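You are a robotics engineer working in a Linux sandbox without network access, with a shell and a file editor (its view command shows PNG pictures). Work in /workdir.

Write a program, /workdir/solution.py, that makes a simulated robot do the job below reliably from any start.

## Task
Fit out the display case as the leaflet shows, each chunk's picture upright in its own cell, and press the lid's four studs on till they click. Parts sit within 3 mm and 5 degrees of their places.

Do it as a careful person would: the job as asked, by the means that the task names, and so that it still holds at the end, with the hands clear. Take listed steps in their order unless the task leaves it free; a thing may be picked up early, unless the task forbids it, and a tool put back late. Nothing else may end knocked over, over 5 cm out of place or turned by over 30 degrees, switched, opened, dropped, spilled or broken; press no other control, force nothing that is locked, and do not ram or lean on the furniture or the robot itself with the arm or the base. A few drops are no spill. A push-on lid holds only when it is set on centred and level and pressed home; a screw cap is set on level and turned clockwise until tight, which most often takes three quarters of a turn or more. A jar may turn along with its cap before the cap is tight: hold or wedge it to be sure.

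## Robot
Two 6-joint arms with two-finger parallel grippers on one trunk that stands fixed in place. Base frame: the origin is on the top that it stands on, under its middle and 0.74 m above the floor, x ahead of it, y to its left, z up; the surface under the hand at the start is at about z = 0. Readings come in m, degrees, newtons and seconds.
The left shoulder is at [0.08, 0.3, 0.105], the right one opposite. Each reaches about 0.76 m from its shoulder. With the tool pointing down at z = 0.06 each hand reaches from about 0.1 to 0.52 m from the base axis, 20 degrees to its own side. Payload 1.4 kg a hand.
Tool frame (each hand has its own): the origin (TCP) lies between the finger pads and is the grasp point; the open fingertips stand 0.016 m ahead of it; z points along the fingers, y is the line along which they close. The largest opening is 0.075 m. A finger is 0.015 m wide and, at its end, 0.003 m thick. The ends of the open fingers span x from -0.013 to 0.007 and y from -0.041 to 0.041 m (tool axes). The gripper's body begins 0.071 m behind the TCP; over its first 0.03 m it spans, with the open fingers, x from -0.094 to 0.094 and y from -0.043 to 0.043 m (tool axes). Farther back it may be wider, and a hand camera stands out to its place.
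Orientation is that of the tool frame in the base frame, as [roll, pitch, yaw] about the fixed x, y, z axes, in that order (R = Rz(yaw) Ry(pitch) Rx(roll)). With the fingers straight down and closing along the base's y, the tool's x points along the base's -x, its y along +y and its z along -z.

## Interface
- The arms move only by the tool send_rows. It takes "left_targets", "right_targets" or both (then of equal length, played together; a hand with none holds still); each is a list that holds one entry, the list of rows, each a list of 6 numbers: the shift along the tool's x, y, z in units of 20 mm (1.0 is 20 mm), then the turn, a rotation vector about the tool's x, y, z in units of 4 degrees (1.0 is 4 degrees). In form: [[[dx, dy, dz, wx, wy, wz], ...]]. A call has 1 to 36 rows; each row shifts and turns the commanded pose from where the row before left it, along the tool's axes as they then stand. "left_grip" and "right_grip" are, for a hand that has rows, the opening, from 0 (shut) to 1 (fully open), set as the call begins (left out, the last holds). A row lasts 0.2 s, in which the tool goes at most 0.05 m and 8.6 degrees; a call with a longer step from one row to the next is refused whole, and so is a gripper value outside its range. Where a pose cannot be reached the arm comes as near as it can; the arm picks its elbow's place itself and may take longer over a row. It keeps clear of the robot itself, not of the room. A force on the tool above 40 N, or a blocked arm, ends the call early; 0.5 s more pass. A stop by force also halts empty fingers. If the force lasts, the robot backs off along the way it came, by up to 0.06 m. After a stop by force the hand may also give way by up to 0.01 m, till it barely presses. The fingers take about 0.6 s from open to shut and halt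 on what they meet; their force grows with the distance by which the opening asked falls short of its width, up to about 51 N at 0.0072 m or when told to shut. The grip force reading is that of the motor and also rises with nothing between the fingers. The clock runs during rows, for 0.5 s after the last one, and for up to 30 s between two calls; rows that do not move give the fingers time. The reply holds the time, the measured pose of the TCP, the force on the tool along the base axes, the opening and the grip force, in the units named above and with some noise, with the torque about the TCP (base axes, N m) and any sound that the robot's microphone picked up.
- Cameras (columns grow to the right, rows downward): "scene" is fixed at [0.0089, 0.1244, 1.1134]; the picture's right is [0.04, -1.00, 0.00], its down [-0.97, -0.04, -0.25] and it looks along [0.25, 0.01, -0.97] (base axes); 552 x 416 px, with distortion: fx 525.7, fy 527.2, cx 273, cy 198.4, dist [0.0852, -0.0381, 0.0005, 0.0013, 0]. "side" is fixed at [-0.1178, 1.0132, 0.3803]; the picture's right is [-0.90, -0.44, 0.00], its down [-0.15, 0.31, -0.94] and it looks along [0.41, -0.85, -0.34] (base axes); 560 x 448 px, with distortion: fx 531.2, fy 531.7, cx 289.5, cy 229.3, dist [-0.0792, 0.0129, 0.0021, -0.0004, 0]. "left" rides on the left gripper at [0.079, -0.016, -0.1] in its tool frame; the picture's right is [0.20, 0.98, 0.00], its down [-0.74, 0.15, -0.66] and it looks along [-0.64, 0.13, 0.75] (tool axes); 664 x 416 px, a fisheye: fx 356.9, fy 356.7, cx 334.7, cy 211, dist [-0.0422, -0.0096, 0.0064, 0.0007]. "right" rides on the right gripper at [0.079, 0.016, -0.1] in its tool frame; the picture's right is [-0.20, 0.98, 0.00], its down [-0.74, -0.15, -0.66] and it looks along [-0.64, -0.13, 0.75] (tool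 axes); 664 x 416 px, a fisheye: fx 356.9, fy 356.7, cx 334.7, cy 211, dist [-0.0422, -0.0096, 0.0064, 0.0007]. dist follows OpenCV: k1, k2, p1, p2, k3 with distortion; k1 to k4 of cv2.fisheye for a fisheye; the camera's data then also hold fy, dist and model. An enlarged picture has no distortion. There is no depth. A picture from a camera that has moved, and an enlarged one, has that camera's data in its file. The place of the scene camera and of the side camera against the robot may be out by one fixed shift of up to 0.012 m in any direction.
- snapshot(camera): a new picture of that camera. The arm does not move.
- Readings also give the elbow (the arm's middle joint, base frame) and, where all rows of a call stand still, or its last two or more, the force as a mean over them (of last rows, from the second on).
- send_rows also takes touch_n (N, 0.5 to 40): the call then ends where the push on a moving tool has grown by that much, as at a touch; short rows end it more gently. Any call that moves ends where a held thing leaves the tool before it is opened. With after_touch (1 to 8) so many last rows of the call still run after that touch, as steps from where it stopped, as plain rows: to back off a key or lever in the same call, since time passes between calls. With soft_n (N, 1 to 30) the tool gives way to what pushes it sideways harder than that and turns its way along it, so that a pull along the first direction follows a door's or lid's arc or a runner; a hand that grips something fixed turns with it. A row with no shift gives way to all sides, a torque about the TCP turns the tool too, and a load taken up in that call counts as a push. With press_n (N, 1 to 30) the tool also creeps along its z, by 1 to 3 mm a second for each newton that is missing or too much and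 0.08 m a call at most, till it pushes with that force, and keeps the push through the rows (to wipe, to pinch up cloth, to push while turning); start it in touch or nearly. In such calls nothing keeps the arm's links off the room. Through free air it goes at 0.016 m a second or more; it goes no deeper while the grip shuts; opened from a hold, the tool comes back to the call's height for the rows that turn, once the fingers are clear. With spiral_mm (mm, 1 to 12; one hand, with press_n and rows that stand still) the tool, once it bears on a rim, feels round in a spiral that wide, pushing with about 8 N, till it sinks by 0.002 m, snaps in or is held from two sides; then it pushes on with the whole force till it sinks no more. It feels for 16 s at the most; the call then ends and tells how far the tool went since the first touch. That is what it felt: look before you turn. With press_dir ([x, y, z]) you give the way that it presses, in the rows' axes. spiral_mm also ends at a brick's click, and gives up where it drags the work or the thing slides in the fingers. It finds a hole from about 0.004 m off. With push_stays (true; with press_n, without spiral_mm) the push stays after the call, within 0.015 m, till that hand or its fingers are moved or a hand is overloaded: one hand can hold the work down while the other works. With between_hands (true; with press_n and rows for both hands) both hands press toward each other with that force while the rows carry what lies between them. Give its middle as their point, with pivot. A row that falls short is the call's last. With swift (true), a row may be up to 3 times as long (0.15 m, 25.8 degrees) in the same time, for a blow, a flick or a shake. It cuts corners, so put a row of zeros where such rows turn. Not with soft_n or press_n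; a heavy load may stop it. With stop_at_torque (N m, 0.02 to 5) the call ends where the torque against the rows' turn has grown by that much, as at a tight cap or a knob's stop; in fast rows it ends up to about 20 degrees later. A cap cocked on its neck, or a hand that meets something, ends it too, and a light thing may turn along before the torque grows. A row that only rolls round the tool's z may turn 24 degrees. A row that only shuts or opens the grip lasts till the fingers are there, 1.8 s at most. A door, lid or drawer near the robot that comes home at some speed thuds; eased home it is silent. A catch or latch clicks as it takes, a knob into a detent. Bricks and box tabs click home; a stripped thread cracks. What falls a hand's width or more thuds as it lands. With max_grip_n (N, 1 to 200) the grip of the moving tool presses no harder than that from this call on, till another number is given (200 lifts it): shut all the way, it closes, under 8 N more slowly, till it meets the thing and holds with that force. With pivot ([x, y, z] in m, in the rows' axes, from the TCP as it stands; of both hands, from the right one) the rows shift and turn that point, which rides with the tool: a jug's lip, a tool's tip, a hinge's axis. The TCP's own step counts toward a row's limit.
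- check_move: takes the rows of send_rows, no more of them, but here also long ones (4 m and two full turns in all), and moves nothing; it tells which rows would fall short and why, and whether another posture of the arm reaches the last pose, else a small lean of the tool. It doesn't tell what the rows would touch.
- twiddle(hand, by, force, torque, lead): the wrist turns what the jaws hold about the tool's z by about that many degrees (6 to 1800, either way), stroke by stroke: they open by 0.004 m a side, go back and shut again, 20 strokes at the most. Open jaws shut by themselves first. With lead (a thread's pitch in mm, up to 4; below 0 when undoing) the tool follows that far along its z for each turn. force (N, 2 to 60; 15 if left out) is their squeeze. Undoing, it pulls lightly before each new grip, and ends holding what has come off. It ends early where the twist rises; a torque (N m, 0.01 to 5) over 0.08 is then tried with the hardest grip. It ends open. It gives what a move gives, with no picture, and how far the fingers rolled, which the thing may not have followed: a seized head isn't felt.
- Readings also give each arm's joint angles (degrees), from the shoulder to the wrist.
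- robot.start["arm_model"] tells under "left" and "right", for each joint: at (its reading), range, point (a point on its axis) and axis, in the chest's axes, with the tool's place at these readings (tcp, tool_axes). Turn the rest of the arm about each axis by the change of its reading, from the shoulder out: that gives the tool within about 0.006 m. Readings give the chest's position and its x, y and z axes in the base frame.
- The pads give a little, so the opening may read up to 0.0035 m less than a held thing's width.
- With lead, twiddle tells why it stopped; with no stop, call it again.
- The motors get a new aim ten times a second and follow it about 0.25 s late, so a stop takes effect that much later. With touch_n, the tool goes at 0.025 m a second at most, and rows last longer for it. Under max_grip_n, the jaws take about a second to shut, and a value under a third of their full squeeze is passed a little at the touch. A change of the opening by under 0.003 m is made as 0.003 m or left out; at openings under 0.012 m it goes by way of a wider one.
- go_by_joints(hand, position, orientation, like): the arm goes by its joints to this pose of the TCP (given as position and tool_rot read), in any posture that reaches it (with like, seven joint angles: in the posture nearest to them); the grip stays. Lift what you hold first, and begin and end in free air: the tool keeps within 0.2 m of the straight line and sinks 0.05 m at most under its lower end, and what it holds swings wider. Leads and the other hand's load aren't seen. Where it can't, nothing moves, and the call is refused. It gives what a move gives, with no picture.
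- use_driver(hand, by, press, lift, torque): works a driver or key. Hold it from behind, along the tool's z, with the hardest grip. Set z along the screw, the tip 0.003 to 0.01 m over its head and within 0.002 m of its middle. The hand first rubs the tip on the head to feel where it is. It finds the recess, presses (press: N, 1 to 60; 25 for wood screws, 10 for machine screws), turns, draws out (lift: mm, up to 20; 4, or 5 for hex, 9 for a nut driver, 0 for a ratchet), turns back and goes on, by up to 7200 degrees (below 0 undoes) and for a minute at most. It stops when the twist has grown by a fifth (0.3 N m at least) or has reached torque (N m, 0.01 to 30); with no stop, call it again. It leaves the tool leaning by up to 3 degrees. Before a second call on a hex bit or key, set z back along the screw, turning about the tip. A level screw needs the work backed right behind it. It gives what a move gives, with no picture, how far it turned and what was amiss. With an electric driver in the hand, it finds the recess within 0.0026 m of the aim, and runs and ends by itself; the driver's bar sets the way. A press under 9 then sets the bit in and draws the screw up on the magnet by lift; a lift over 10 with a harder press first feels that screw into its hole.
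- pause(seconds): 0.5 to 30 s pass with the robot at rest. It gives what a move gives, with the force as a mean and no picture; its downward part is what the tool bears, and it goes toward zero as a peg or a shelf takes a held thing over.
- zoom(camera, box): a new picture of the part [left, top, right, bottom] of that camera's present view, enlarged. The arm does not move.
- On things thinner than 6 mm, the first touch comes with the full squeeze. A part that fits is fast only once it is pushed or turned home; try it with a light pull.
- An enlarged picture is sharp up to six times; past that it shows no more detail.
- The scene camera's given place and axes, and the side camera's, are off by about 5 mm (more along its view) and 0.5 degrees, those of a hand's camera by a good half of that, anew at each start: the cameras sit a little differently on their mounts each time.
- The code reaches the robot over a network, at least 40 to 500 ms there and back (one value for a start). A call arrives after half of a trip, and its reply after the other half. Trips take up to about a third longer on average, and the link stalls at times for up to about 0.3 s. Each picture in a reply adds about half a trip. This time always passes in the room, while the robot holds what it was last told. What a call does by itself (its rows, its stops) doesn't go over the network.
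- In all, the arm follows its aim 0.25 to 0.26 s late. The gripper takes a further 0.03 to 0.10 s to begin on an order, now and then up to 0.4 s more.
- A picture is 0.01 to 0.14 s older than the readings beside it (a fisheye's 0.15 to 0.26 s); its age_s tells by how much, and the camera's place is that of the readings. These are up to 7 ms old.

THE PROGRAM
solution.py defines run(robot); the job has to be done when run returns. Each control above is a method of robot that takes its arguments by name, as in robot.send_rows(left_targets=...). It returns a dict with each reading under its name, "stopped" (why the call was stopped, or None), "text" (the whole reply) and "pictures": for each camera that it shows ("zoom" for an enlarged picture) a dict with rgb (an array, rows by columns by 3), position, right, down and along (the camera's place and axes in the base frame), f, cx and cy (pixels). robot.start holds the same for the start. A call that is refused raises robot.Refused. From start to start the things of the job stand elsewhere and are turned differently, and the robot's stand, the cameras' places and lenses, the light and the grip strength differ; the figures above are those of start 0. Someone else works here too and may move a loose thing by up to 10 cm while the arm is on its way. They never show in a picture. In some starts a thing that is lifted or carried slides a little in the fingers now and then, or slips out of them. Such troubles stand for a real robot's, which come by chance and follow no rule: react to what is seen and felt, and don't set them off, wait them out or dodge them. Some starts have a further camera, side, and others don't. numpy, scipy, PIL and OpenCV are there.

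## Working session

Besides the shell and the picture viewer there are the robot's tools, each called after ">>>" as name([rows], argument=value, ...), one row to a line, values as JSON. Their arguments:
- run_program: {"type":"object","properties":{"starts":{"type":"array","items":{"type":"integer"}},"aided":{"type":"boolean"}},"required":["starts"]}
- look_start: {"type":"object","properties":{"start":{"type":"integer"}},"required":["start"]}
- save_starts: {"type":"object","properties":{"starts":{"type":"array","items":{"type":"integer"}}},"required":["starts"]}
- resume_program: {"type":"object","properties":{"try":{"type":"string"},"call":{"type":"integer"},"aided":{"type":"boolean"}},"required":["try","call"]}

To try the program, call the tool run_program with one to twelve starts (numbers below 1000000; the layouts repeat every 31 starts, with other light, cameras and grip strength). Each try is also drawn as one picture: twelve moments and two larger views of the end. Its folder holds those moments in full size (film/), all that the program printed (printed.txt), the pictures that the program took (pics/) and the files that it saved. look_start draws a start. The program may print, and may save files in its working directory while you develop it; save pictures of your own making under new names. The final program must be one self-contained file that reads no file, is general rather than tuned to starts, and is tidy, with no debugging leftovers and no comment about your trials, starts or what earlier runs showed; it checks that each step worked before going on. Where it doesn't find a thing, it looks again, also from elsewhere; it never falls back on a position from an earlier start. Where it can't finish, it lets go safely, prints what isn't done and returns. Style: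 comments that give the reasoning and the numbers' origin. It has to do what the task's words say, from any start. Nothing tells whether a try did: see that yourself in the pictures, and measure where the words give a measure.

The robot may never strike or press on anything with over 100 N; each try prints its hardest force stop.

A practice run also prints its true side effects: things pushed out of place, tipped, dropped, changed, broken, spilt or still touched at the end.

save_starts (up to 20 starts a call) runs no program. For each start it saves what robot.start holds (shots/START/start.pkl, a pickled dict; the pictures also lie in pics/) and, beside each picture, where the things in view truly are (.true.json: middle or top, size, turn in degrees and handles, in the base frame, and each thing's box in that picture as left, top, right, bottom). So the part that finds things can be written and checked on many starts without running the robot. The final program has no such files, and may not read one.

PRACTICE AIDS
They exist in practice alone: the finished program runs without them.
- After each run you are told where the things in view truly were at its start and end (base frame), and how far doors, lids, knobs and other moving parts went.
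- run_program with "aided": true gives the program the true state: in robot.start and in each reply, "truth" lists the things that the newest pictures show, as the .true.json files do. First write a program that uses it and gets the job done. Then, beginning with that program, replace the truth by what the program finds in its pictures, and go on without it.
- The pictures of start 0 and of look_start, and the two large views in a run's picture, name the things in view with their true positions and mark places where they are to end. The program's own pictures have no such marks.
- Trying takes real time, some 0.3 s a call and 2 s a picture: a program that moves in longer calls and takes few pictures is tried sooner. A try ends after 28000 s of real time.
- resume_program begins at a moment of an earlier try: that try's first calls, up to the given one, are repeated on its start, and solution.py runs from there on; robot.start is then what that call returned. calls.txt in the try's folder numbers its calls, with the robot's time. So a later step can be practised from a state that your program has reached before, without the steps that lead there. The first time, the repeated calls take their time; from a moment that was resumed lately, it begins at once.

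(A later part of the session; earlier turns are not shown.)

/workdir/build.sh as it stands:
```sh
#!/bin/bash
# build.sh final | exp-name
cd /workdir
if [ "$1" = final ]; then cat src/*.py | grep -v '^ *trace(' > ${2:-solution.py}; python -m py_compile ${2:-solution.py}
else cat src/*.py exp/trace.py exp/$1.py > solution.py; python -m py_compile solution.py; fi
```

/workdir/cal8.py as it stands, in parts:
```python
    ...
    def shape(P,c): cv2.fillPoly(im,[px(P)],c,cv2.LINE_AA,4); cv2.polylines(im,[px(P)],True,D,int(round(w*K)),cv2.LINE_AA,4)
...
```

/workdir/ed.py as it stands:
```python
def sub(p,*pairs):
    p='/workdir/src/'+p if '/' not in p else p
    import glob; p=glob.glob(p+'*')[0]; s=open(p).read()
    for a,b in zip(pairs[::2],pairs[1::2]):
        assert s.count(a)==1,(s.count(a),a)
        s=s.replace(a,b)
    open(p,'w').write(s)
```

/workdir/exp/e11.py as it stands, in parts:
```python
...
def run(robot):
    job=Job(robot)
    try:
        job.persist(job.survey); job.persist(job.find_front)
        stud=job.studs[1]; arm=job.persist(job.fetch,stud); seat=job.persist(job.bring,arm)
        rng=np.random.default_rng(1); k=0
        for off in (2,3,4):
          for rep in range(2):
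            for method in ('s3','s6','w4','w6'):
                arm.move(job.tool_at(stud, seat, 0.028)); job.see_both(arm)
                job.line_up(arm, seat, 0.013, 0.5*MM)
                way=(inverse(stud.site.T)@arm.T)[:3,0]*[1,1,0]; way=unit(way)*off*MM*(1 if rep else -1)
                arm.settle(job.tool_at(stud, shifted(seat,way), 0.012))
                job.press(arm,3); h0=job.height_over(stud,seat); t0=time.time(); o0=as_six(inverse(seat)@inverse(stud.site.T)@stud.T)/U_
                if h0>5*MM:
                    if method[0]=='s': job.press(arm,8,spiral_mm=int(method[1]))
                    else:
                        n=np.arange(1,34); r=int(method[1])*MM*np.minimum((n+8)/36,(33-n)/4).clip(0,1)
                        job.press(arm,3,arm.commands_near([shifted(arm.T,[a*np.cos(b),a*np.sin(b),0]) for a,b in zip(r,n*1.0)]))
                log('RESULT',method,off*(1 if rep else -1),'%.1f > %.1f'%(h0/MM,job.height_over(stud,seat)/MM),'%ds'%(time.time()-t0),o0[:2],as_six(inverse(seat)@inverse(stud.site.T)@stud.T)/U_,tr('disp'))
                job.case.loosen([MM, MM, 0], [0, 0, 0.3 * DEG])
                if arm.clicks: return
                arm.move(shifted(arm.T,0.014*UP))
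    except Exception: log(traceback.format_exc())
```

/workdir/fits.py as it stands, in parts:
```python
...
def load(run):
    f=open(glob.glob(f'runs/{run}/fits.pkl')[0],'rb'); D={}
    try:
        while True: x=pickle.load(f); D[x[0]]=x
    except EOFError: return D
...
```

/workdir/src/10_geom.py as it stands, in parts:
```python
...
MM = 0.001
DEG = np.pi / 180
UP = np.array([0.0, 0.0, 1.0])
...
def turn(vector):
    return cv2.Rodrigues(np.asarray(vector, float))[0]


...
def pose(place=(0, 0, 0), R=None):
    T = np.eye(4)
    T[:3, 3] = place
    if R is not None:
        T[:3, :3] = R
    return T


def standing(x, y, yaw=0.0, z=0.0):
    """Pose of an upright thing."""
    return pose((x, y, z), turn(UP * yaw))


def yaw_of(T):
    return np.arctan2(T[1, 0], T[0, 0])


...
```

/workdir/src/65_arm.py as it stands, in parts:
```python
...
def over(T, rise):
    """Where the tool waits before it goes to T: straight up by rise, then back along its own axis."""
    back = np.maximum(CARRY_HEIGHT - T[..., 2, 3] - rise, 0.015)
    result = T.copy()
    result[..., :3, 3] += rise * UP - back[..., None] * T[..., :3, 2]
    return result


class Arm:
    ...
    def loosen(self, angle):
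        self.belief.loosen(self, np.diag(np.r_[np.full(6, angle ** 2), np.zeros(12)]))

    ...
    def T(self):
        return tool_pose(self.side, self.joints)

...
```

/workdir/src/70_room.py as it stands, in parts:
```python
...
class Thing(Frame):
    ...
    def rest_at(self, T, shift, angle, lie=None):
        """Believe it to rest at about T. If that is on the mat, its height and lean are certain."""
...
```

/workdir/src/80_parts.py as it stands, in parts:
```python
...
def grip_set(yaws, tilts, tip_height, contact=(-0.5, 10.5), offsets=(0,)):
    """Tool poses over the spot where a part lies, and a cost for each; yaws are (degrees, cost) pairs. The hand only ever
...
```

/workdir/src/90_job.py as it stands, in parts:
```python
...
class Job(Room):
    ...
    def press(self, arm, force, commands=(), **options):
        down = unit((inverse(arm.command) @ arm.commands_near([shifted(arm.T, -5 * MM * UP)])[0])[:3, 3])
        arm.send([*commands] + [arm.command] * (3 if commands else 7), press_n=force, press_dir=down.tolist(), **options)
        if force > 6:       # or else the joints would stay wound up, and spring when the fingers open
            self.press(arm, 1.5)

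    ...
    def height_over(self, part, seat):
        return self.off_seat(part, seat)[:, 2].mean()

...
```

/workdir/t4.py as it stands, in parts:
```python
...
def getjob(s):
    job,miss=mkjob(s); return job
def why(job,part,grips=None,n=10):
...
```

>>> run_program(starts=[6,22,7,9], aided=true)

```text
start 6: the program ran to its end; ended at 91 s after 39 calls; force stops 0; side effects: none; picture: runs/030_start6/film.png
truly, at the start (base frame, m): display case middle [0.24, 0.172, 0.024], turned -79.0 degrees; long divider middle [0.246, 0.568, 0.019], turned -86.0 degrees; short divider middle [0.151, 0.561, 0.019], turned -86.0 degrees; short divider middle [0.182, 0.563, 0.019], turned -86.0 degrees; short divider middle [0.214, 0.565, 0.019], turned -86.0 degrees; red painted chunk middle [0.383, 0.125, 0.01], turned -144.0 degrees; yellow painted chunk middle [0.279, -0.261, 0.01], turned 84.0 degrees; blue painted chunk middle [0.262, -0.089, 0.01], turned -117.0 degrees; pink painted chunk middle [0.113, -0.167, 0.01], turned 172.0 degrees; green painted chunk middle [0.182, -0.077, 0.01], turned 175.0 degrees; black painted chunk middle [0.276, -0.167, 0.01], turned -37.0 degrees; orange painted chunk middle [0.187, -0.156, 0.01], turned -32.0 degrees; purple painted chunk middle [0.013, 0.087, 0.01], turned -63.0 degrees; clear lid middle [0.477, -0.178, 0.012], turned -58.0 degrees; press stud middle [0.007, 0.364, 0.008], turned -113.0 degrees; press stud middle [0.403, 0.49, 0.008], turned 106.0 degrees
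truly, at the end (base frame, m): display case middle [0.24, 0.172, 0.024], turned -79.0 degrees; long divider middle [0.246, 0.568, 0.019], turned -86.0 degrees; short divider middle [0.151, 0.561, 0.019], turned -86.0 degrees; short divider middle [0.182, 0.563, 0.019], turned -86.0 degrees; short divider middle [0.214, 0.565, 0.019], turned -86.0 degrees; red painted chunk middle [0.383, 0.125, 0.01], turned -144.0 degrees; yellow painted chunk middle [0.279, -0.261, 0.01], turned 84.0 degrees; blue painted chunk middle [0.262, -0.089, 0.01], turned -117.0 degrees; pink painted chunk middle [0.113, -0.167, 0.01], turned 172.0 degrees; green painted chunk middle [0.182, -0.077, 0.01], turned 175.0 degrees; black painted chunk middle [0.276, -0.167, 0.01], turned -37.0 degrees; orange painted chunk middle [0.187, -0.156, 0.01], turned -32.0 degrees; purple painted chunk middle [0.013, 0.087, 0.01], turned -63.0 degrees; clear lid middle [0.477, -0.178, 0.012], turned -58.0 degrees; press stud middle [0.007, 0.364, 0.008], turned -113.0 degrees; press stud middle [0.403, 0.49, 0.008], turned 106.0 degrees

start 22: the program ran to its end; ended at 82 s after 41 calls; force stops 0; side effects: none; picture: runs/030_start22/film.png
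truly, at the start (base frame, m): display case middle [0.233, -0.118, 0.024], turned 107.0 degrees; long divider middle [0.32, 0.235, 0.019], turned -90.0 degrees; short divider middle [0.224, 0.235, 0.019], turned -90.0 degrees; short divider middle [0.256, 0.235, 0.019], turned -90.0 degrees; short divider middle [0.288, 0.235, 0.019], turned -90.0 degrees; red painted chunk middle [0.319, -0.649, 0.01], turned -67.0 degrees; yellow painted chunk middle [0.169, -0.488, 0.01], turned 144.0 degrees; blue painted chunk middle [0.187, -0.642, 0.01], turned -128.0 degrees; pink painted chunk middle [0.3, -0.463, 0.01], turned 2.0 degrees; green painted chunk middle [0.52, -0.304, 0.01], turned -99.0 degrees; black painted chunk middle [0.403, -0.263, 0.01], turned -121.0 degrees; orange painted chunk middle [0.323, -0.4, 0.01], turned 0.0 degrees; purple painted chunk middle [0.407, -0.1, 0.01], turned -45.0 degrees; clear lid middle [0.506, -0.544, 0.012], turned 122.0 degrees; press stud middle [0.087, 0.103, 0.008], turned 179.0 degrees; press stud middle [0.577, 0.275, 0.008], turned -14.0 degrees
truly, at the end (base frame, m): display case middle [0.225, -0.068, 0.024], turned 106.0 degrees; long divider middle [0.32, 0.235, 0.019], turned -90.0 degrees; short divider middle [0.224, 0.235, 0.019], turned -90.0 degrees; short divider middle [0.256, 0.235, 0.019], turned -90.0 degrees; short divider middle [0.288, 0.235, 0.019], turned -90.0 degrees; red painted chunk middle [0.319, -0.649, 0.01], turned -67.0 degrees; yellow painted chunk middle [0.169, -0.488, 0.01], turned 144.0 degrees; blue painted chunk middle [0.187, -0.642, 0.01], turned -128.0 degrees; pink painted chunk middle [0.3, -0.463, 0.01], turned 2.0 degrees; green painted chunk middle [0.52, -0.304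, 0.01], turned -99.0 degrees; black painted chunk middle [0.403, -0.263, 0.01], turned -121.0 degrees; orange painted chunk middle [0.323, -0.4, 0.01], turned 0.0 degrees; purple painted chunk middle [0.407, -0.1, 0.01], turned -45.0 degrees; clear lid middle [0.506, -0.544, 0.012], turned 122.0 degrees; press stud middle [0.087, 0.103, 0.008], turned 179.0 degrees; press stud middle [0.577, 0.275, 0.008], turned -14.0 degrees

start 7: the program ran to its end; ended at 74 s after 38 calls; force stops 0; side effects: none; picture: runs/030_start7/film.png
truly, at the start (base frame, m): display case middle [0.348, 0.169, 0.024], turned -94.0 degrees; long divider middle [0.221, 0.484, 0.019], turned -100.0 degrees; short divider middle [0.126, 0.5, 0.019], turned -100.0 degrees; short divider middle [0.158, 0.495, 0.019], turned -100.0 degrees; short divider middle [0.189, 0.489, 0.019], turned -100.0 degrees; red painted chunk middle [0.311, -0.186, 0.01], turned -4.0 degrees; yellow painted chunk middle [0.132, -0.041, 0.01], turned -69.0 degrees; blue painted chunk middle [0.206, -0.11, 0.01], turned 154.0 degrees; pink painted chunk middle [0.372, -0.208, 0.01], turned -61.0 degrees; green painted chunk middle [0.481, 0.054, 0.01], turned -34.0 degrees; black painted chunk middle [0.482, 0.216, 0.01], turned -120.0 degrees; orange painted chunk middle [0.364, -0.064, 0.01], turned 119.0 degrees; purple painted chunk middle [0.229, -0.036, 0.01], turned -69.0 degrees; clear lid middle [0.581, -0.163, 0.012], turned 65.0 degrees; press stud middle [0.44, 0.464, 0.008], turned 92.0 degrees; press stud middle [0.428, 0.381, 0.008], turned 123.0 degrees
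truly, at the end (base frame, m): display case middle [0.348, 0.169, 0.024], turned -94.0 degrees; long divider middle [0.221, 0.484, 0.019], turned -100.0 degrees; short divider middle [0.126, 0.5, 0.019], turned -100.0 degrees; short divider middle [0.158, 0.495, 0.019], turned -100.0 degrees; short divider middle [0.189, 0.489, 0.019], turned -100.0 degrees; red painted chunk middle [0.311, -0.186, 0.01], turned -4.0 degrees; yellow painted chunk middle [0.132, -0.041, 0.01], turned -69.0 degrees; blue painted chunk middle [0.206, -0.11, 0.01], turned 154.0 degrees; pink painted chunk middle [0.372, -0.208, 0.01], turned -61.0 degrees; green painted chunk middle [0.481, 0.054, 0.01], turned -34.0 degrees; black painted chunk middle [0.482, 0.216, 0.01], turned -120.0 degrees; orange painted chunk middle [0.364, -0.064, 0.01], turned 119.0 degrees; purple painted chunk middle [0.229, -0.036, 0.01], turned -69.0 degrees; clear lid middle [0.581, -0.163, 0.012], turned 65.0 degrees; press stud middle [0.436, 0.454, 0.008], turned -133.0 degrees; press stud middle [0.428, 0.381, 0.008], turned 123.0 degrees

start 9: the program ran to its end; ended at 63 s after 38 calls; force stops 0; side effects: none; picture: runs/030_start9/film.png
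truly, at the start (base frame, m): display case middle [0.352, 0.199, 0.024], turned -83.0 degrees; long divider middle [0.346, 0.532, 0.019], turned -78.0 degrees; short divider middle [0.253, 0.512, 0.019], turned -78.0 degrees; short divider middle [0.284, 0.519, 0.019], turned -78.0 degrees; short divider middle [0.315, 0.525, 0.019], turned -78.0 degrees; red painted chunk middle [0.387, -0.015, 0.01], turned -121.0 degrees; yellow painted chunk middle [0.18, 0.19, 0.01], turned -90.0 degrees; blue painted chunk middle [0.26, 0.002, 0.01], turned -40.0 degrees; pink painted chunk middle [0.238, -0.177, 0.01], turned -151.0 degrees; green painted chunk middle [0.094, -0.17, 0.01], turned -129.0 degrees; black painted chunk middle [0.132, 0.127, 0.01], turned -24.0 degrees; orange painted chunk middle [0.114, -0.024, 0.01], turned -92.0 degrees; purple painted chunk middle [0.276, -0.061, 0.01], turned 107.0 degrees; clear lid middle [0.539, -0.143, 0.012], turned -73.0 degrees; press stud middle [0.437, 0.456, 0.008], turned 0.0 degrees; press stud middle [0.255, 0.386, 0.008], turned -151.0 degrees
truly, at the end (base frame, m): display case middle [0.352, 0.199, 0.024], turned -83.0 degrees; long divider middle [0.346, 0.532, 0.019], turned -78.0 degrees; short divider middle [0.253, 0.512, 0.019], turned -78.0 degrees; short divider middle [0.284, 0.519, 0.019], turned -78.0 degrees; short divider middle [0.315, 0.525, 0.019], turned -78.0 degrees; red painted chunk middle [0.387, -0.015, 0.01], turned -121.0 degrees; yellow painted chunk middle [0.18, 0.19, 0.01], turned -90.0 degrees; blue painted chunk middle [0.26, 0.002, 0.01], turned -40.0 degrees; pink painted chunk middle [0.238, -0.177, 0.01], turned -151.0 degrees; green painted chunk middle [0.094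, -0.17, 0.01], turned -129.0 degrees; black painted chunk middle [0.132, 0.127, 0.01], turned -24.0 degrees; orange painted chunk middle [0.114, -0.024, 0.01], turned -92.0 degrees; purple painted chunk middle [0.276, -0.061, 0.01], turned 107.0 degrees; clear lid middle [0.539, -0.143, 0.012], turned -73.0 degrees; press stud middle [0.437, 0.456, 0.008], turned 0.0 degrees; press stud middle [0.255, 0.386, 0.008], turned -151.0 degrees
```

```bash
cd /workdir && tail -n 8 runs/030_start6/log.txt | cut -c1-200
```

```text
                                                             ~~~~~~~~~~~^^^^^^^^^^^^^^^
  File "solution.py", line 2523, in persist
    return step(*args)
  File "solution.py", line 2291, in bring
    for seat in part.seats:
                ^^^^^^^^^^
AttributeError: 'NoneType' object has no attribute 'seats'
```

```bash
cd /workdir && sed -i 's/arm=job.persist(job.fetch,stud); seat=job.persist(job.bring,arm)/seat=job.persist(lambda: job.bring(job.fetch(stud))); arm=job.hand_of(stud)/' exp/e11.py && ./build.sh e11
```

```text
(no output)
```

>>> run_program(starts=[6,22,7,9], aided=true)

```text
start 6: the program ran to its end; ended at 973 s after 366 calls; force stops 0; side effects: case stud3 is still touched; picture: runs/031_start6/film.png
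truly, at the start (base frame, m): display case middle [0.24, 0.172, 0.024], turned -79.0 degrees; long divider middle [0.246, 0.568, 0.019], turned -86.0 degrees; short divider middle [0.151, 0.561, 0.019], turned -86.0 degrees; short divider middle [0.182, 0.563, 0.019], turned -86.0 degrees; short divider middle [0.214, 0.565, 0.019], turned -86.0 degrees; red painted chunk middle [0.383, 0.125, 0.01], turned -144.0 degrees; yellow painted chunk middle [0.279, -0.261, 0.01], turned 84.0 degrees; blue painted chunk middle [0.262, -0.089, 0.01], turned -117.0 degrees; pink painted chunk middle [0.113, -0.167, 0.01], turned 172.0 degrees; green painted chunk middle [0.182, -0.077, 0.01], turned 175.0 degrees; black painted chunk middle [0.276, -0.167, 0.01], turned -37.0 degrees; orange painted chunk middle [0.187, -0.156, 0.01], turned -32.0 degrees; purple painted chunk middle [0.013, 0.087, 0.01], turned -63.0 degrees; clear lid middle [0.477, -0.178, 0.012], turned -58.0 degrees; press stud middle [0.007, 0.364, 0.008], turned -113.0 degrees; press stud middle [0.403, 0.49, 0.008], turned 106.0 degrees
truly, at the end (base frame, m): display case middle [0.239, 0.17, 0.024], turned -79.0 degrees; long divider middle [0.246, 0.568, 0.019], turned -86.0 degrees; short divider middle [0.151, 0.561, 0.019], turned -86.0 degrees; short divider middle [0.182, 0.563, 0.019], turned -86.0 degrees; short divider middle [0.214, 0.565, 0.019], turned -86.0 degrees; red painted chunk middle [0.383, 0.125, 0.01], turned -144.0 degrees; yellow painted chunk middle [0.279, -0.261, 0.01], turned 84.0 degrees; blue painted chunk middle [0.262, -0.089, 0.01], turned -117.0 degrees; pink painted chunk middle [0.113, -0.167, 0.01], turned 172.0 degrees; green painted chunk middle [0.182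, -0.077, 0.01], turned 175.0 degrees; black painted chunk middle [0.276, -0.167, 0.01], turned -37.0 degrees; orange painted chunk middle [0.187, -0.156, 0.01], turned -32.0 degrees; purple painted chunk middle [0.013, 0.087, 0.01], turned -63.0 degrees; clear lid middle [0.477, -0.178, 0.012], turned -58.0 degrees; press stud middle [0.007, 0.364, 0.008], turned -113.0 degrees; press stud middle [0.403, 0.49, 0.008], turned 106.0 degrees

start 22: the program ran to its end; ended at 869 s after 418 calls; force stops 0; side effects: case stud2 is still touched; picture: runs/031_start22/film.png
truly, at the start (base frame, m): display case middle [0.233, -0.118, 0.024], turned 107.0 degrees; long divider middle [0.32, 0.235, 0.019], turned -90.0 degrees; short divider middle [0.224, 0.235, 0.019], turned -90.0 degrees; short divider middle [0.256, 0.235, 0.019], turned -90.0 degrees; short divider middle [0.288, 0.235, 0.019], turned -90.0 degrees; red painted chunk middle [0.319, -0.649, 0.01], turned -67.0 degrees; yellow painted chunk middle [0.169, -0.488, 0.01], turned 144.0 degrees; blue painted chunk middle [0.187, -0.642, 0.01], turned -128.0 degrees; pink painted chunk middle [0.3, -0.463, 0.01], turned 2.0 degrees; green painted chunk middle [0.52, -0.304, 0.01], turned -99.0 degrees; black painted chunk middle [0.403, -0.263, 0.01], turned -121.0 degrees; orange painted chunk middle [0.323, -0.4, 0.01], turned 0.0 degrees; purple painted chunk middle [0.407, -0.1, 0.01], turned -45.0 degrees; clear lid middle [0.506, -0.544, 0.012], turned 122.0 degrees; press stud middle [0.087, 0.103, 0.008], turned 179.0 degrees; press stud middle [0.577, 0.275, 0.008], turned -14.0 degrees
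truly, at the end (base frame, m): display case middle [0.238, -0.133, 0.024], turned 110.0 degrees; long divider middle [0.32, 0.235, 0.019], turned -90.0 degrees; short divider middle [0.224, 0.235, 0.019], turned -90.0 degrees; short divider middle [0.256, 0.235, 0.019], turned -90.0 degrees; short divider middle [0.288, 0.235, 0.019], turned -90.0 degrees; red painted chunk middle [0.319, -0.649, 0.01], turned -67.0 degrees; yellow painted chunk middle [0.169, -0.488, 0.01], turned 144.0 degrees; blue painted chunk middle [0.187, -0.642, 0.01], turned -128.0 degrees; pink painted chunk middle [0.3, -0.463, 0.01], turned 2.0 degrees; green painted chunk middle [0.52, -0.304, 0.01], turned -99.0 degrees; black painted chunk middle [0.403, -0.263, 0.01], turned -121.0 degrees; orange painted chunk middle [0.323, -0.4, 0.01], turned 0.0 degrees; purple painted chunk middle [0.407, -0.1, 0.01], turned -45.0 degrees; clear lid middle [0.506, -0.544, 0.012], turned 122.0 degrees; press stud middle [0.087, 0.103, 0.008], turned 179.0 degrees; press stud middle [0.577, 0.275, 0.008], turned -14.0 degrees

start 7: the program ran to its end; ended at 781 s after 372 calls; force stops 0; side effects: case stud2 is still touched; picture: runs/031_start7/film.png
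truly, at the start (base frame, m): display case middle [0.348, 0.169, 0.024], turned -94.0 degrees; long divider middle [0.221, 0.484, 0.019], turned -100.0 degrees; short divider middle [0.126, 0.5, 0.019], turned -100.0 degrees; short divider middle [0.158, 0.495, 0.019], turned -100.0 degrees; short divider middle [0.189, 0.489, 0.019], turned -100.0 degrees; red painted chunk middle [0.311, -0.186, 0.01], turned -4.0 degrees; yellow painted chunk middle [0.132, -0.041, 0.01], turned -69.0 degrees; blue painted chunk middle [0.206, -0.11, 0.01], turned 154.0 degrees; pink painted chunk middle [0.372, -0.208, 0.01], turned -61.0 degrees; green painted chunk middle [0.481, 0.054, 0.01], turned -34.0 degrees; black painted chunk middle [0.482, 0.216, 0.01], turned -120.0 degrees; orange painted chunk middle [0.364, -0.064, 0.01], turned 119.0 degrees; purple painted chunk middle [0.229, -0.036, 0.01], turned -69.0 degrees; clear lid middle [0.581, -0.163, 0.012], turned 65.0 degrees; press stud middle [0.44, 0.464, 0.008], turned 92.0 degrees; press stud middle [0.428, 0.381, 0.008], turned 123.0 degrees
truly, at the end (base frame, m): display case middle [0.351, 0.167, 0.024], turned -96.0 degrees; long divider middle [0.221, 0.484, 0.019], turned -100.0 degrees; short divider middle [0.126, 0.5, 0.019], turned -100.0 degrees; short divider middle [0.158, 0.495, 0.019], turned -100.0 degrees; short divider middle [0.189, 0.489, 0.019], turned -100.0 degrees; red painted chunk middle [0.311, -0.186, 0.01], turned -4.0 degrees; yellow painted chunk middle [0.132, -0.041, 0.01], turned -69.0 degrees; blue painted chunk middle [0.206, -0.11, 0.01], turned 154.0 degrees; pink painted chunk middle [0.372, -0.208, 0.01], turned -61.0 degrees; green painted chunk middle [0.481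, 0.054, 0.01], turned -34.0 degrees; black painted chunk middle [0.482, 0.216, 0.01], turned -120.0 degrees; orange painted chunk middle [0.364, -0.064, 0.01], turned 119.0 degrees; purple painted chunk middle [0.229, -0.036, 0.01], turned -69.0 degrees; clear lid middle [0.581, -0.163, 0.012], turned 65.0 degrees; press stud middle [0.44, 0.464, 0.008], turned 92.0 degrees; press stud middle [0.428, 0.381, 0.008], turned 123.0 degrees

start 9: the program ran to its end; ended at 733 s after 364 calls; force stops 0; side effects: case stud2 is still touched; picture: runs/031_start9/film.png
truly, at the start (base frame, m): display case middle [0.352, 0.199, 0.024], turned -83.0 degrees; long divider middle [0.346, 0.532, 0.019], turned -78.0 degrees; short divider middle [0.253, 0.512, 0.019], turned -78.0 degrees; short divider middle [0.284, 0.519, 0.019], turned -78.0 degrees; short divider middle [0.315, 0.525, 0.019], turned -78.0 degrees; red painted chunk middle [0.387, -0.015, 0.01], turned -121.0 degrees; yellow painted chunk middle [0.18, 0.19, 0.01], turned -90.0 degrees; blue painted chunk middle [0.26, 0.002, 0.01], turned -40.0 degrees; pink painted chunk middle [0.238, -0.177, 0.01], turned -151.0 degrees; green painted chunk middle [0.094, -0.17, 0.01], turned -129.0 degrees; black painted chunk middle [0.132, 0.127, 0.01], turned -24.0 degrees; orange painted chunk middle [0.114, -0.024, 0.01], turned -92.0 degrees; purple painted chunk middle [0.276, -0.061, 0.01], turned 107.0 degrees; clear lid middle [0.539, -0.143, 0.012], turned -73.0 degrees; press stud middle [0.437, 0.456, 0.008], turned 0.0 degrees; press stud middle [0.255, 0.386, 0.008], turned -151.0 degrees
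truly, at the end (base frame, m): display case middle [0.356, 0.184, 0.024], turned -87.0 degrees; long divider middle [0.346, 0.532, 0.019], turned -78.0 degrees; short divider middle [0.253, 0.512, 0.019], turned -78.0 degrees; short divider middle [0.284, 0.519, 0.019], turned -78.0 degrees; short divider middle [0.315, 0.525, 0.019], turned -78.0 degrees; red painted chunk middle [0.387, -0.015, 0.01], turned -121.0 degrees; yellow painted chunk middle [0.18, 0.19, 0.01], turned -90.0 degrees; blue painted chunk middle [0.26, 0.002, 0.01], turned -40.0 degrees; pink painted chunk middle [0.238, -0.177, 0.01], turned -151.0 degrees; green painted chunk middle [0.094, -0.17, 0.01], turned -129.0 degrees; black painted chunk middle [0.132, 0.127, 0.01], turned -24.0 degrees; orange painted chunk middle [0.114, -0.024, 0.01], turned -92.0 degrees; purple painted chunk middle [0.276, -0.061, 0.01], turned 107.0 degrees; clear lid middle [0.539, -0.143, 0.012], turned -73.0 degrees; press stud middle [0.437, 0.456, 0.008], turned 0.0 degrees; press stud middle [0.255, 0.386, 0.008], turned -151.0 degrees
```

```bash
cd /workdir && for s in 6 22 7 9; do grep RESULT runs/031_start$s/log.txt | awk '{printf "%s %s %s>%s %s\n",$4,$5,$6,$8,$9}' > /tmp/r$s; tail -n 1 runs/031_start$s/log.txt | cut -c1-150; done; paste /tmp/r6 /tmp/r22 /tmp/r7 /tmp/r9
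```

```text
1296 366   send l 4 {} [273.7 325.8  77.7] F [0.57, -0.26, -0.67] gap 0.0146 
1491 416   send r 4 {} [ 224.5 -282.6   76.6] F [-0.1, 0.75, -1.24] gap 0.0148 
1178 372   send l 4 {} [431.7 301.5  72.5] F [0.42, 0.13, -1.19] gap 0.0148 
1256 364   send l 4 {} [415.9 325.7  72.4] F [-0.05, -0.21, -0.73] gap 0.0145 
s3 -2 9.4>9.2 32s	s3 -2 7.6>7.5 39s	s3 -2 8.9>8.3 33s	s3 -2 9.6>4.5 13s
s6 -2 9.3>4.8 30s	s6 -2 7.5>2.2 46s	s6 -2 8.7>3.5 21s	s6 -2 9.5>4.0 22s
w4 -2 9.3>9.5 12s	w4 -2 7.7>8.0 15s	w4 -2 8.6>9.0 12s	w4 -2 9.3>9.5 13s
w6 -2 9.5>3.8 14s	w6 -2 7.9>8.1 18s	w6 -2 8.9>8.9 12s	w6 -2 10.0>4.2 15s
s3 2 9.2>9.0 29s	s3 2 7.7>7.9 38s	s3 2 4.0>4.0 0s	s3 2 9.9>8.5 36s
s6 2 9.3>4.0 23s	s6 2 7.6>2.5 33s	s6 2 6.2>3.3 32s	s6 2 8.1>4.0 38s
w4 2 6.9>3.7 11s	w4 2 7.4>7.6 16s	w4 2 4.4>4.4 0s	w4 2 8.9>8.9 14s
w6 2 7.4>4.2 15s	w6 2 7.2>7.5 17s	w6 2 8.9>3.3 11s	w6 2 4.7>4.7 0s
s3 -3 9.4>9.3 27s	s3 -3 7.6>7.3 36s	s3 -3 8.5>8.4 26s	s3 -3 9.3>9.4 38s
s6 -3 9.2>4.1 21s	s6 -3 7.4>2.3 29s	s6 -3 8.9>4.1 33s	s6 -3 9.8>4.4 33s
w4 -3 9.6>9.5 12s	w4 -3 7.6>7.8 13s	w4 -3 8.5>8.9 11s	w4 -3 9.4>4.0 14s
w6 -3 9.4>9.4 12s	w6 -3 7.7>7.8 15s	w6 -3 8.9>8.9 11s	w6 -3 9.8>4.1 14s
s3 3 9.5>9.3 28s	s3 3 7.5>7.3 34s	s3 3 8.6>9.5 27s	s3 3 9.6>8.0 34s
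s6 3 9.4>4.0 22s	s6 3 7.8>2.0 29s	s6 3 8.9>3.4 22s	s6 3 9.5>4.8 24s
w4 3 9.4>4.3 10s	w4 3 6.9>7.2 13s	w4 3 8.7>8.7 11s	w4 3 9.7>9.8 12s
w6 3 9.8>3.9 12s	w6 3 6.9>7.1 14s	w6 3 8.5>3.3 11s	w6 3 9.9>9.6 14s
s3 -4 9.8>9.4 27s	s3 -4 6.9>6.9 33s	s3 -4 9.2>8.6 26s	s3 -4 9.5>9.5 34s
s6 -4 9.7>4.5 25s	s6 -4 7.0>1.4 34s	s6 -4 8.7>5.1 27s	s6 -4 9.9>1.6 30s
w4 -4 9.7>9.3 9s	w4 -4 7.0>7.3 12s	w4 -4 8.7>8.8 10s	w4 -4 9.6>9.8 11s
w6 -4 9.7>9.6 10s	w6 -4 6.9>7.1 14s	w6 -4 8.8>9.1 9s	w6 -4 9.4>9.8 12s
s3 4 9.8>9.3 27s	s3 4 7.1>6.8 39s	s3 4 9.0>8.5 24s	s3 4 9.6>9.7 31s
s6 4 9.8>3.9 19s	s6 4 7.1>1.7 28s	s6 4 8.8>3.8 22s	s6 4 9.9>4.7 16s
w4 4 9.3>9.5 10s	w4 4 9.9>9.7 13s	w4 4 9.0>8.8 11s	w4 4 9.7>9.7 11s
w6 4 10.0>9.5 12s	w6 4 10.4>9.7 13s	w6 4 8.9>3.3 11s	w6 4 5.3>4.3 13s
```

```bash
cd /workdir && export OMP_NUM_THREADS=1 && cat > /tmp/p.py <<'E'
from ed import sub
sub('90','''        """On top of its pin a stud stands 8.5 mm over its seat; slipped over it, 4 mm."""''','''        """On top of its pin a stud stands 8.5 mm over its seat; slipped over it, 3.5 mm. Either is known to about 2 mm."""''',
'''            if self.height_over(stud, seat) > 5.5 * MM:
                self.press(arm, 8, spiral_mm=3)
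''','''            if self.height_over(stud, seat) > 4.5 * MM:
                self.press(arm, 8, spiral_mm=6)         # the soft joints swallow half of that
                self.case.loosen([2 * MM, 2 * MM, 0], [0, 0, 0.6 * DEG])
''','< 5.8 * MM or arm.clicks','< 6 * MM or arm.clicks')
E
PYTHONPATH=. python /tmp/p.py; cat src/55_hand.py | sed -n 1,45p; cat > t5.py <<'E'
from t4 import *
def askew(opening,leans,tip,contact=(-0.5,10.5)):
    g,c=grip_set([(y,0) for y in range(0,360,15)],range(-35,56,5),tip,contact)
    out=[]
    for l in leans:
        for G in g:
            ax=np.cross(G[:3,1],UP)
            out.append(pose((opening/2+3*MM)*abs(np.sin(l*DEG))*UP,turn(ax*l*DEG))@G)
    return np.array(out)
if __name__=='__main__':
  for s,name,xy in (18,'stud',None),(28,'stud',None),(6,'stud',(.007,.364)),(2,'green',(.125,-.353)):
    job=getjob(s); print('==',s,[p.T[:2,3] for p in job.studs],job.leaflet.T[:2,3],yaw_of(job.leaflet.T)/DEG)
    if name=='stud':
        part=job.studs[2 if s==18 else 3]
        for p in job.chunks+[job.lid]: p.known=False
    else: part=job.chunks[4]
    if xy: part.rest_at(standing(*xy,84*DEG),MM,DEG)
    for leans in (0,),(-10,10),(-20,20):
        print(' lean',leans); why(job,part,askew(part.lie.width[1]+MM,leans,3),n=2)
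E
python t5.py
```

```text
# ---------------------------------------------------------------- the hand
# Tool frame, millimetres. A finger's edge toward the camera is straight; the other one slants.
# Each level: z, x of the slanting edge, thickness.

FINGER_LEVELS = [(15.5, -5.5, 3), (-12, -31, 8), (-34, -51, 17), (-47, -92, 23), (-55, -92, 26)]
FINGER_EDGE, WIDEST = 7, 0.075
MOUNTS = {"left": nudge([0.079, -0.016, -0.1, -0.5997, -0.488, 1.3039]),        # the cameras, as designed
          "right": nudge([0.079, 0.016, -0.1, -0.515, -0.6326, 1.69])}


def finger_corners(gap, side, extra=0.0):
    """A finger's four corners at each level, grown by extra millimetres."""
    inner = gap / 2 / MM
    return np.array([box((x - 1.4 * extra, FINGER_EDGE + extra),
                         (side * (inner - extra / 2), side * (inner + thickness + extra)), (z + extra,))
                     for z, x, thickness in FINGER_LEVELS])


@functools.lru_cache(None)
def hand_shape(gap):
    pieces = [box((-95, 10), (-50, 50), (-86, -51)), box((-75, -14), (-30, 30), (-190, -86)),
              box((66, 104), (-34, 34), (-128, -93)), box((-14, 70), (-22, 22), (-140, -105))]
    for side in -1, 1:
        levels = finger_corners(gap, side, 1.2)
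        pieces += [np.vstack(pair) for pair in zip(levels, levels[1:])]
    return Shape([(points, HIDING) for points in pieces])


def hand_balls(side, gap):
    """The hand as balls (x, y, z, radius): bare points on the fingers' ends, with room to spare elsewhere."""
    balls = [(0.085, MOUNTS[side][1, 3], -0.11, 0.019), (0.05, 0, -0.12, 0.016), (0.015, 0, -0.125, 0.016)]
    balls += [(x, y, -0.069, 0.024) for x in (-0.08, -0.043, -0.006) for y in (-0.033, 0, 0.033)]
    balls += [(-0.0445, 0, z, 0.036) for z in (-0.11, -0.14, -0.17)]
    for finger in -1, 1:
        levels = finger_corners(gap, finger)
        for k, radius, count in (0, 0.0, 7), (1, 2 * MM, 3), (2, 5 * MM, 3):
            points = np.linspace(levels[k], levels[k + 1], count)[k > 0:].reshape(-1, 3)
            balls += [(*point, radius) for point in points]
    return np.array(balls)


def limb_balls(side, q):
    """Upper arm, forearm and wrist motors as balls: centres (... x n x 3) and radii."""
    joints = skeleton(side, q)
    motor = joints[..., 3, :] + (about(2, q[..., 0]) @ about(1, q[..., 1:4].sum(-1)))[..., 0] * -0.065
== 18 [array([0.307, 0.522]), array([0.3415, 0.4422]), array([0.6356, 0.5109]), array([0.3252, 0.3652])] [0.518  0.2665] 0.624541818508391
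 lean (0,)
left tilt 55 [30. 61. 49. 35. 45. 45.] strain 0.3 0.0 clr -15.3 11.4 solid 4 -15.3 [-80. -33. -69.  24.] own 198
left tilt 50 [29. 65. 37. 46. 41. 47.] strain 1.8 0.9 clr -20.3 25.7 solid 4 -20.3 [-80. -33. -69.  24.] own 189
 lean (-10, 10)
left tilt -35 [  32.   73.   27.   62.   32. -105.] strain 3.2 inf clr -4.0 31.4 solid 4 -0.6 [  85.  -16. -110.   19.] own 172
left tilt 50 [29. 61. 45. 36. 38. 26.] strain 0.6 0.0 clr -4.8 22.1 solid 4 -4.8 [-80. -33. -69.  24.] own 197
 lean (-20, 20)
left tilt 45 [29. 63. 42. 38. 34.  9.] strain 1.1 0.0 clr -2.7 25.7 solid 4 -2.7 [ -6. -33. -69.  24.] own 195
left tilt 50 [30. 56. 57. 24. 35.  6.] strain 0.0 0.0 clr -4.2 28.9 solid 4 -4.2 [ -6. -33. -69.  24.] own 205
== 28 [array([0.4422, 0.5803]), array([0.2735, 0.4063]), array([0.4303, 0.3568]), array([0.1283, 0.2638])] [0.5184 0.2525] -0.7050032490565533
 lean (0,)
left tilt -30 [ 19.  -3. 147.  64.  13. -23.] strain 0.0 0.6 clr -0.9 26.3 solid 3 -0.9 [-80. -33. -69.  24.] own 44
left tilt -35 [ 20.   3. 145.  64.  14. -21.] strain 0.0 0.7 clr -2.4 24.4 solid 3 -2.4 [-80. -33. -69.  24.] own 40
right tilt 50 [ 74.  51.  64.  36. -42. -50.] strain 0.0 0.0 clr -0.0 26.6 solid 0 -0.0 [-92.  10. -47.   5.] own 197
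right tilt 55 [ 78.  37.  95.  -4. -22. -17.] strain 0.0 0.0 clr -7.9 33.9 solid 0 -6.2 [-92.  32. -47.   5.] own 216
 lean (-10, 10)
left tilt -30 [-51.   5. 139.  67.  -4.  26.] strain 0.0 2.4 clr 3.0 23.6 solid 0 5.3 [  85.  -16. -110.   19.] own 21
left tilt -20 [-55.  -8. 145.  65.  -4.  36.] strain 0.0 0.7 clr 3.0 29.7 solid 0 3.9 [  85.  -16. -110.   19.] own 39
right tilt 50 [ 72.  62.  41.  55. -47. -49.] strain 1.2 2.8 clr -0.0 29.1 solid 0 -0.0 [-92.  32. -47.   5.] own 180
right tilt 50 [ 75.  43.  79.  21. -37. -52.] strain 0.0 0.0 clr -0.0 18.9 solid 0 -0.0 [-92.  10. -47.   5.] own 207
 lean (-20, 20)
left tilt -25 [-33.   5. 137.  69.   5.  33.] strain 0.0 6.6 clr 2.8 36.2 solid 3 4.3 [-80.  33. -69.  24.] own 31
left tilt -20 [-30.   1. 139.  68.   6.  35.] strain 0.0 3.0 clr 2.8 34.9 solid 3 3.6 [-80.  33. -69.  24.] own 34
right tilt 50 [ 71.  56.  55.  39. -46. -27.] strain 0.0 0.0 clr 2.8 18.8 solid 0 12.2 [-80.  33. -69.  24.] own 194
right tilt 45 [ 72.  63.  40.  53. -43. -30.] strain 1.4 2.2 clr 2.8 35.1 solid 0 5.3 [-80.  33. -69.  24.] own 181
== 6 [array([0.3913, 0.5007]), array([0.3027, 0.4954]), array([0.4158, 0.5643]), array([-0.0021,  0.3696])] [0.4277 0.271 ] 0.7539123089269925
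 lean (0,)
left tilt -30 [147.   6. 138.  66.   6. -10.] strain 7.1 inf clr 3.0 24.0 solid 0 5.2 [  7. -10.  16.   0.] own 24
left tilt -30 [138.   7. 137.  66.   3.  -5.] strain 0.0 1.6 clr 1.8 18.7 solid 0 1.8 [  85.  -16. -110.   19.] own 16
right tilt 55 [94. 57. 60.  8. -4. -3.] strain 0.0 0.0 clr -54.7 -41.5 solid 0 -47.8 [ -44.    0. -110.   36.] own 212
right tilt 50 [94. 61. 48. 21. -4. -3.] strain 0.3 0.0 clr -56.2 -49.1 solid 0 -48.4 [ -44.    0. -110.   36.] own 206
 lean (-10, 10)
left tilt -30 [108.   6. 138.  67.  -4.  26.] strain 0.0 2.7 clr 3.0 25.7 solid 0 3.3 [ -6. -12.  16.   0.] own 23
left tilt -20 [146.  -4. 142.  65.   1. -30.] strain 1.8 2.7 clr 3.0 41.6 solid 0 3.2 [  7. -12.  16.   0.] own 57
right tilt 55 [ 93.  56.  61.   8. -12. -20.] strain 0.0 0.0 clr -51.2 -39.4 solid 0 -46.9 [ -44.    0. -110.   36.] own 212
right tilt 50 [ 94.  60.  50.  19.  -9. -21.] strain 0.1 0.0 clr -55.3 -44.5 solid 0 -44.4 [ -44.    0. -110.   36.] own 207
 lean (-20, 20)
left tilt -10 [133.  -7. 142.  66.  -8. -45.] strain 0.0 1.1 clr 2.8 36.7 solid 0 3.4 [  7. -12.  16.   0.] own 75
left tilt 5 [133. -16. 145.  69. -11. -71.] strain 0.0 8.1 clr 2.8 26.0 solid 0 3.4 [ -6.  33. -69.  24.] own 81
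right tilt 55 [ 92.  55.  65.   5. -20. -37.] strain 0.0 0.0 clr -48.7 -34.5 solid 0 -48.7 [ -44.    0. -110.   36.] own 213
right tilt 50 [ 93.  57.  57.  14. -16. -38.] strain 0.0 0.0 clr -51.2 -38.6 solid 0 -43.0 [ -44.    0. -110.   36.] own 210
== 2 [array([0.4448, 0.1659]), array([0., 0.]), array([0., 0.]), array([0., 0.])] [ 0.4869 -0.02  ] -2.8299384589173364
 lean (0,)
left tilt 55 [-76.  72.  28.  37.  39.  34.] strain 3.0 0.1 clr -25.4 8.4 solid 1 -25.4 [-80. -33. -69.  24.] own 196
left tilt 50 [-79.  64.  41.  29.  24.  22.] strain 1.1 0.0 clr -30.9 1.2 solid 1 -30.9 [-43. -33. -69.  24.] own 202
right tilt -20 [-62.  -7. 144.  62.  -6.  18.] strain 0.0 0.4 clr 2.1 23.8 solid 1 2.1 [  85.   16. -110.   19.] own 37
right tilt -20 [-71. -10. 146.  62.  -8.  24.] strain 0.0 0.4 clr 0.6 23.5 solid 1 0.6 [-43. -33. -69.  24.] own 48
 lean (-10, 10)
left tilt 55 [-77.  65.  42.  25.  33.  14.] strain 1.1 0.0 clr -13.7 17.5 solid 1 -13.7 [-43. -33. -69.  24.] own 204
left tilt 55 [-79.  57.  59.  11.  19.   2.] strain 0.0 0.0 clr -27.1 4.3 solid 1 -27.1 [ -6. -33. -69.  24.] own 211
right tilt -25 [-19.   1. 140.  66.   3. -29.] strain 0.0 0.9 clr 3.0 26.7 solid 1 3.8 [  85.   16. -110.   19.] own 28
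right tilt -20 [-12.  -7. 143.  65.   4. -37.] strain 0.0 0.6 clr 3.0 30.8 solid 1 7.2 [  7.  40. -40.   5.] own 42
 lean (-20, 20)
left tilt -35 [ -75.   66.   43.   39.   24. -115.] strain 1.6 0.2 clr -10.7 7.5 solid 1 -10.7 [  50.    0. -120.   16.] own 194
left tilt -30 [ -76.   67.   38.   44.   19. -115.] strain 2.3 0.4 clr -14.0 1.9 solid 1 -14.0 [  50.    0. -120.   16.] own 189
right tilt 30 [ -56.  -11.  142.   78.  -21. -111.] strain 0.1 inf clr 2.8 36.9 solid 1 7.7 [  7.  32. -23.   2.] own 64
right tilt -5 [-45. -11. 142.  68.   8.  54.] strain 0.0 1.8 clr 2.8 32.7 solid 1 9.0 [  7. -43. -47.   5.] own 81
```

```bash
cd /workdir && export OMP_NUM_THREADS=1 && ls shots/18/pics runs/027_start18/film | head -30; python - <<'E'
import cv2,glob,numpy as np,pickle
d=pickle.load(open('runs/027_start18/over.pkl','rb')); m=d['mos']['rgb'][...,::-1]
a=cv2.resize(m,(730,550),interpolation=cv2.INTER_AREA)
f=sorted(glob.glob('runs/027_start18/film/*'))
b=cv2.imread(f[0]); b=cv2.resize(b,(b.shape[1]*550//b.shape[0],550))
cv2.imwrite('v/a.png',np.hstack([a,b]))
E
```

```text
runs/027_start18/film:
00_0s.png
01_40s.png
02_84s.png
03_110s.png
04_145s.png
05_189s.png
06_274s.png
07_343s.png
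08_427s.png
09_535s.png
10_739s.png
11_826s.png

shots/18/pics:
000_left.json
000_left.png
000_left.true.json
000_right.json
000_right.png
000_right.true.json
000_scene.json
000_scene.png
000_scene.true.json
000_side.json
000_side.png
000_side.true.json
```

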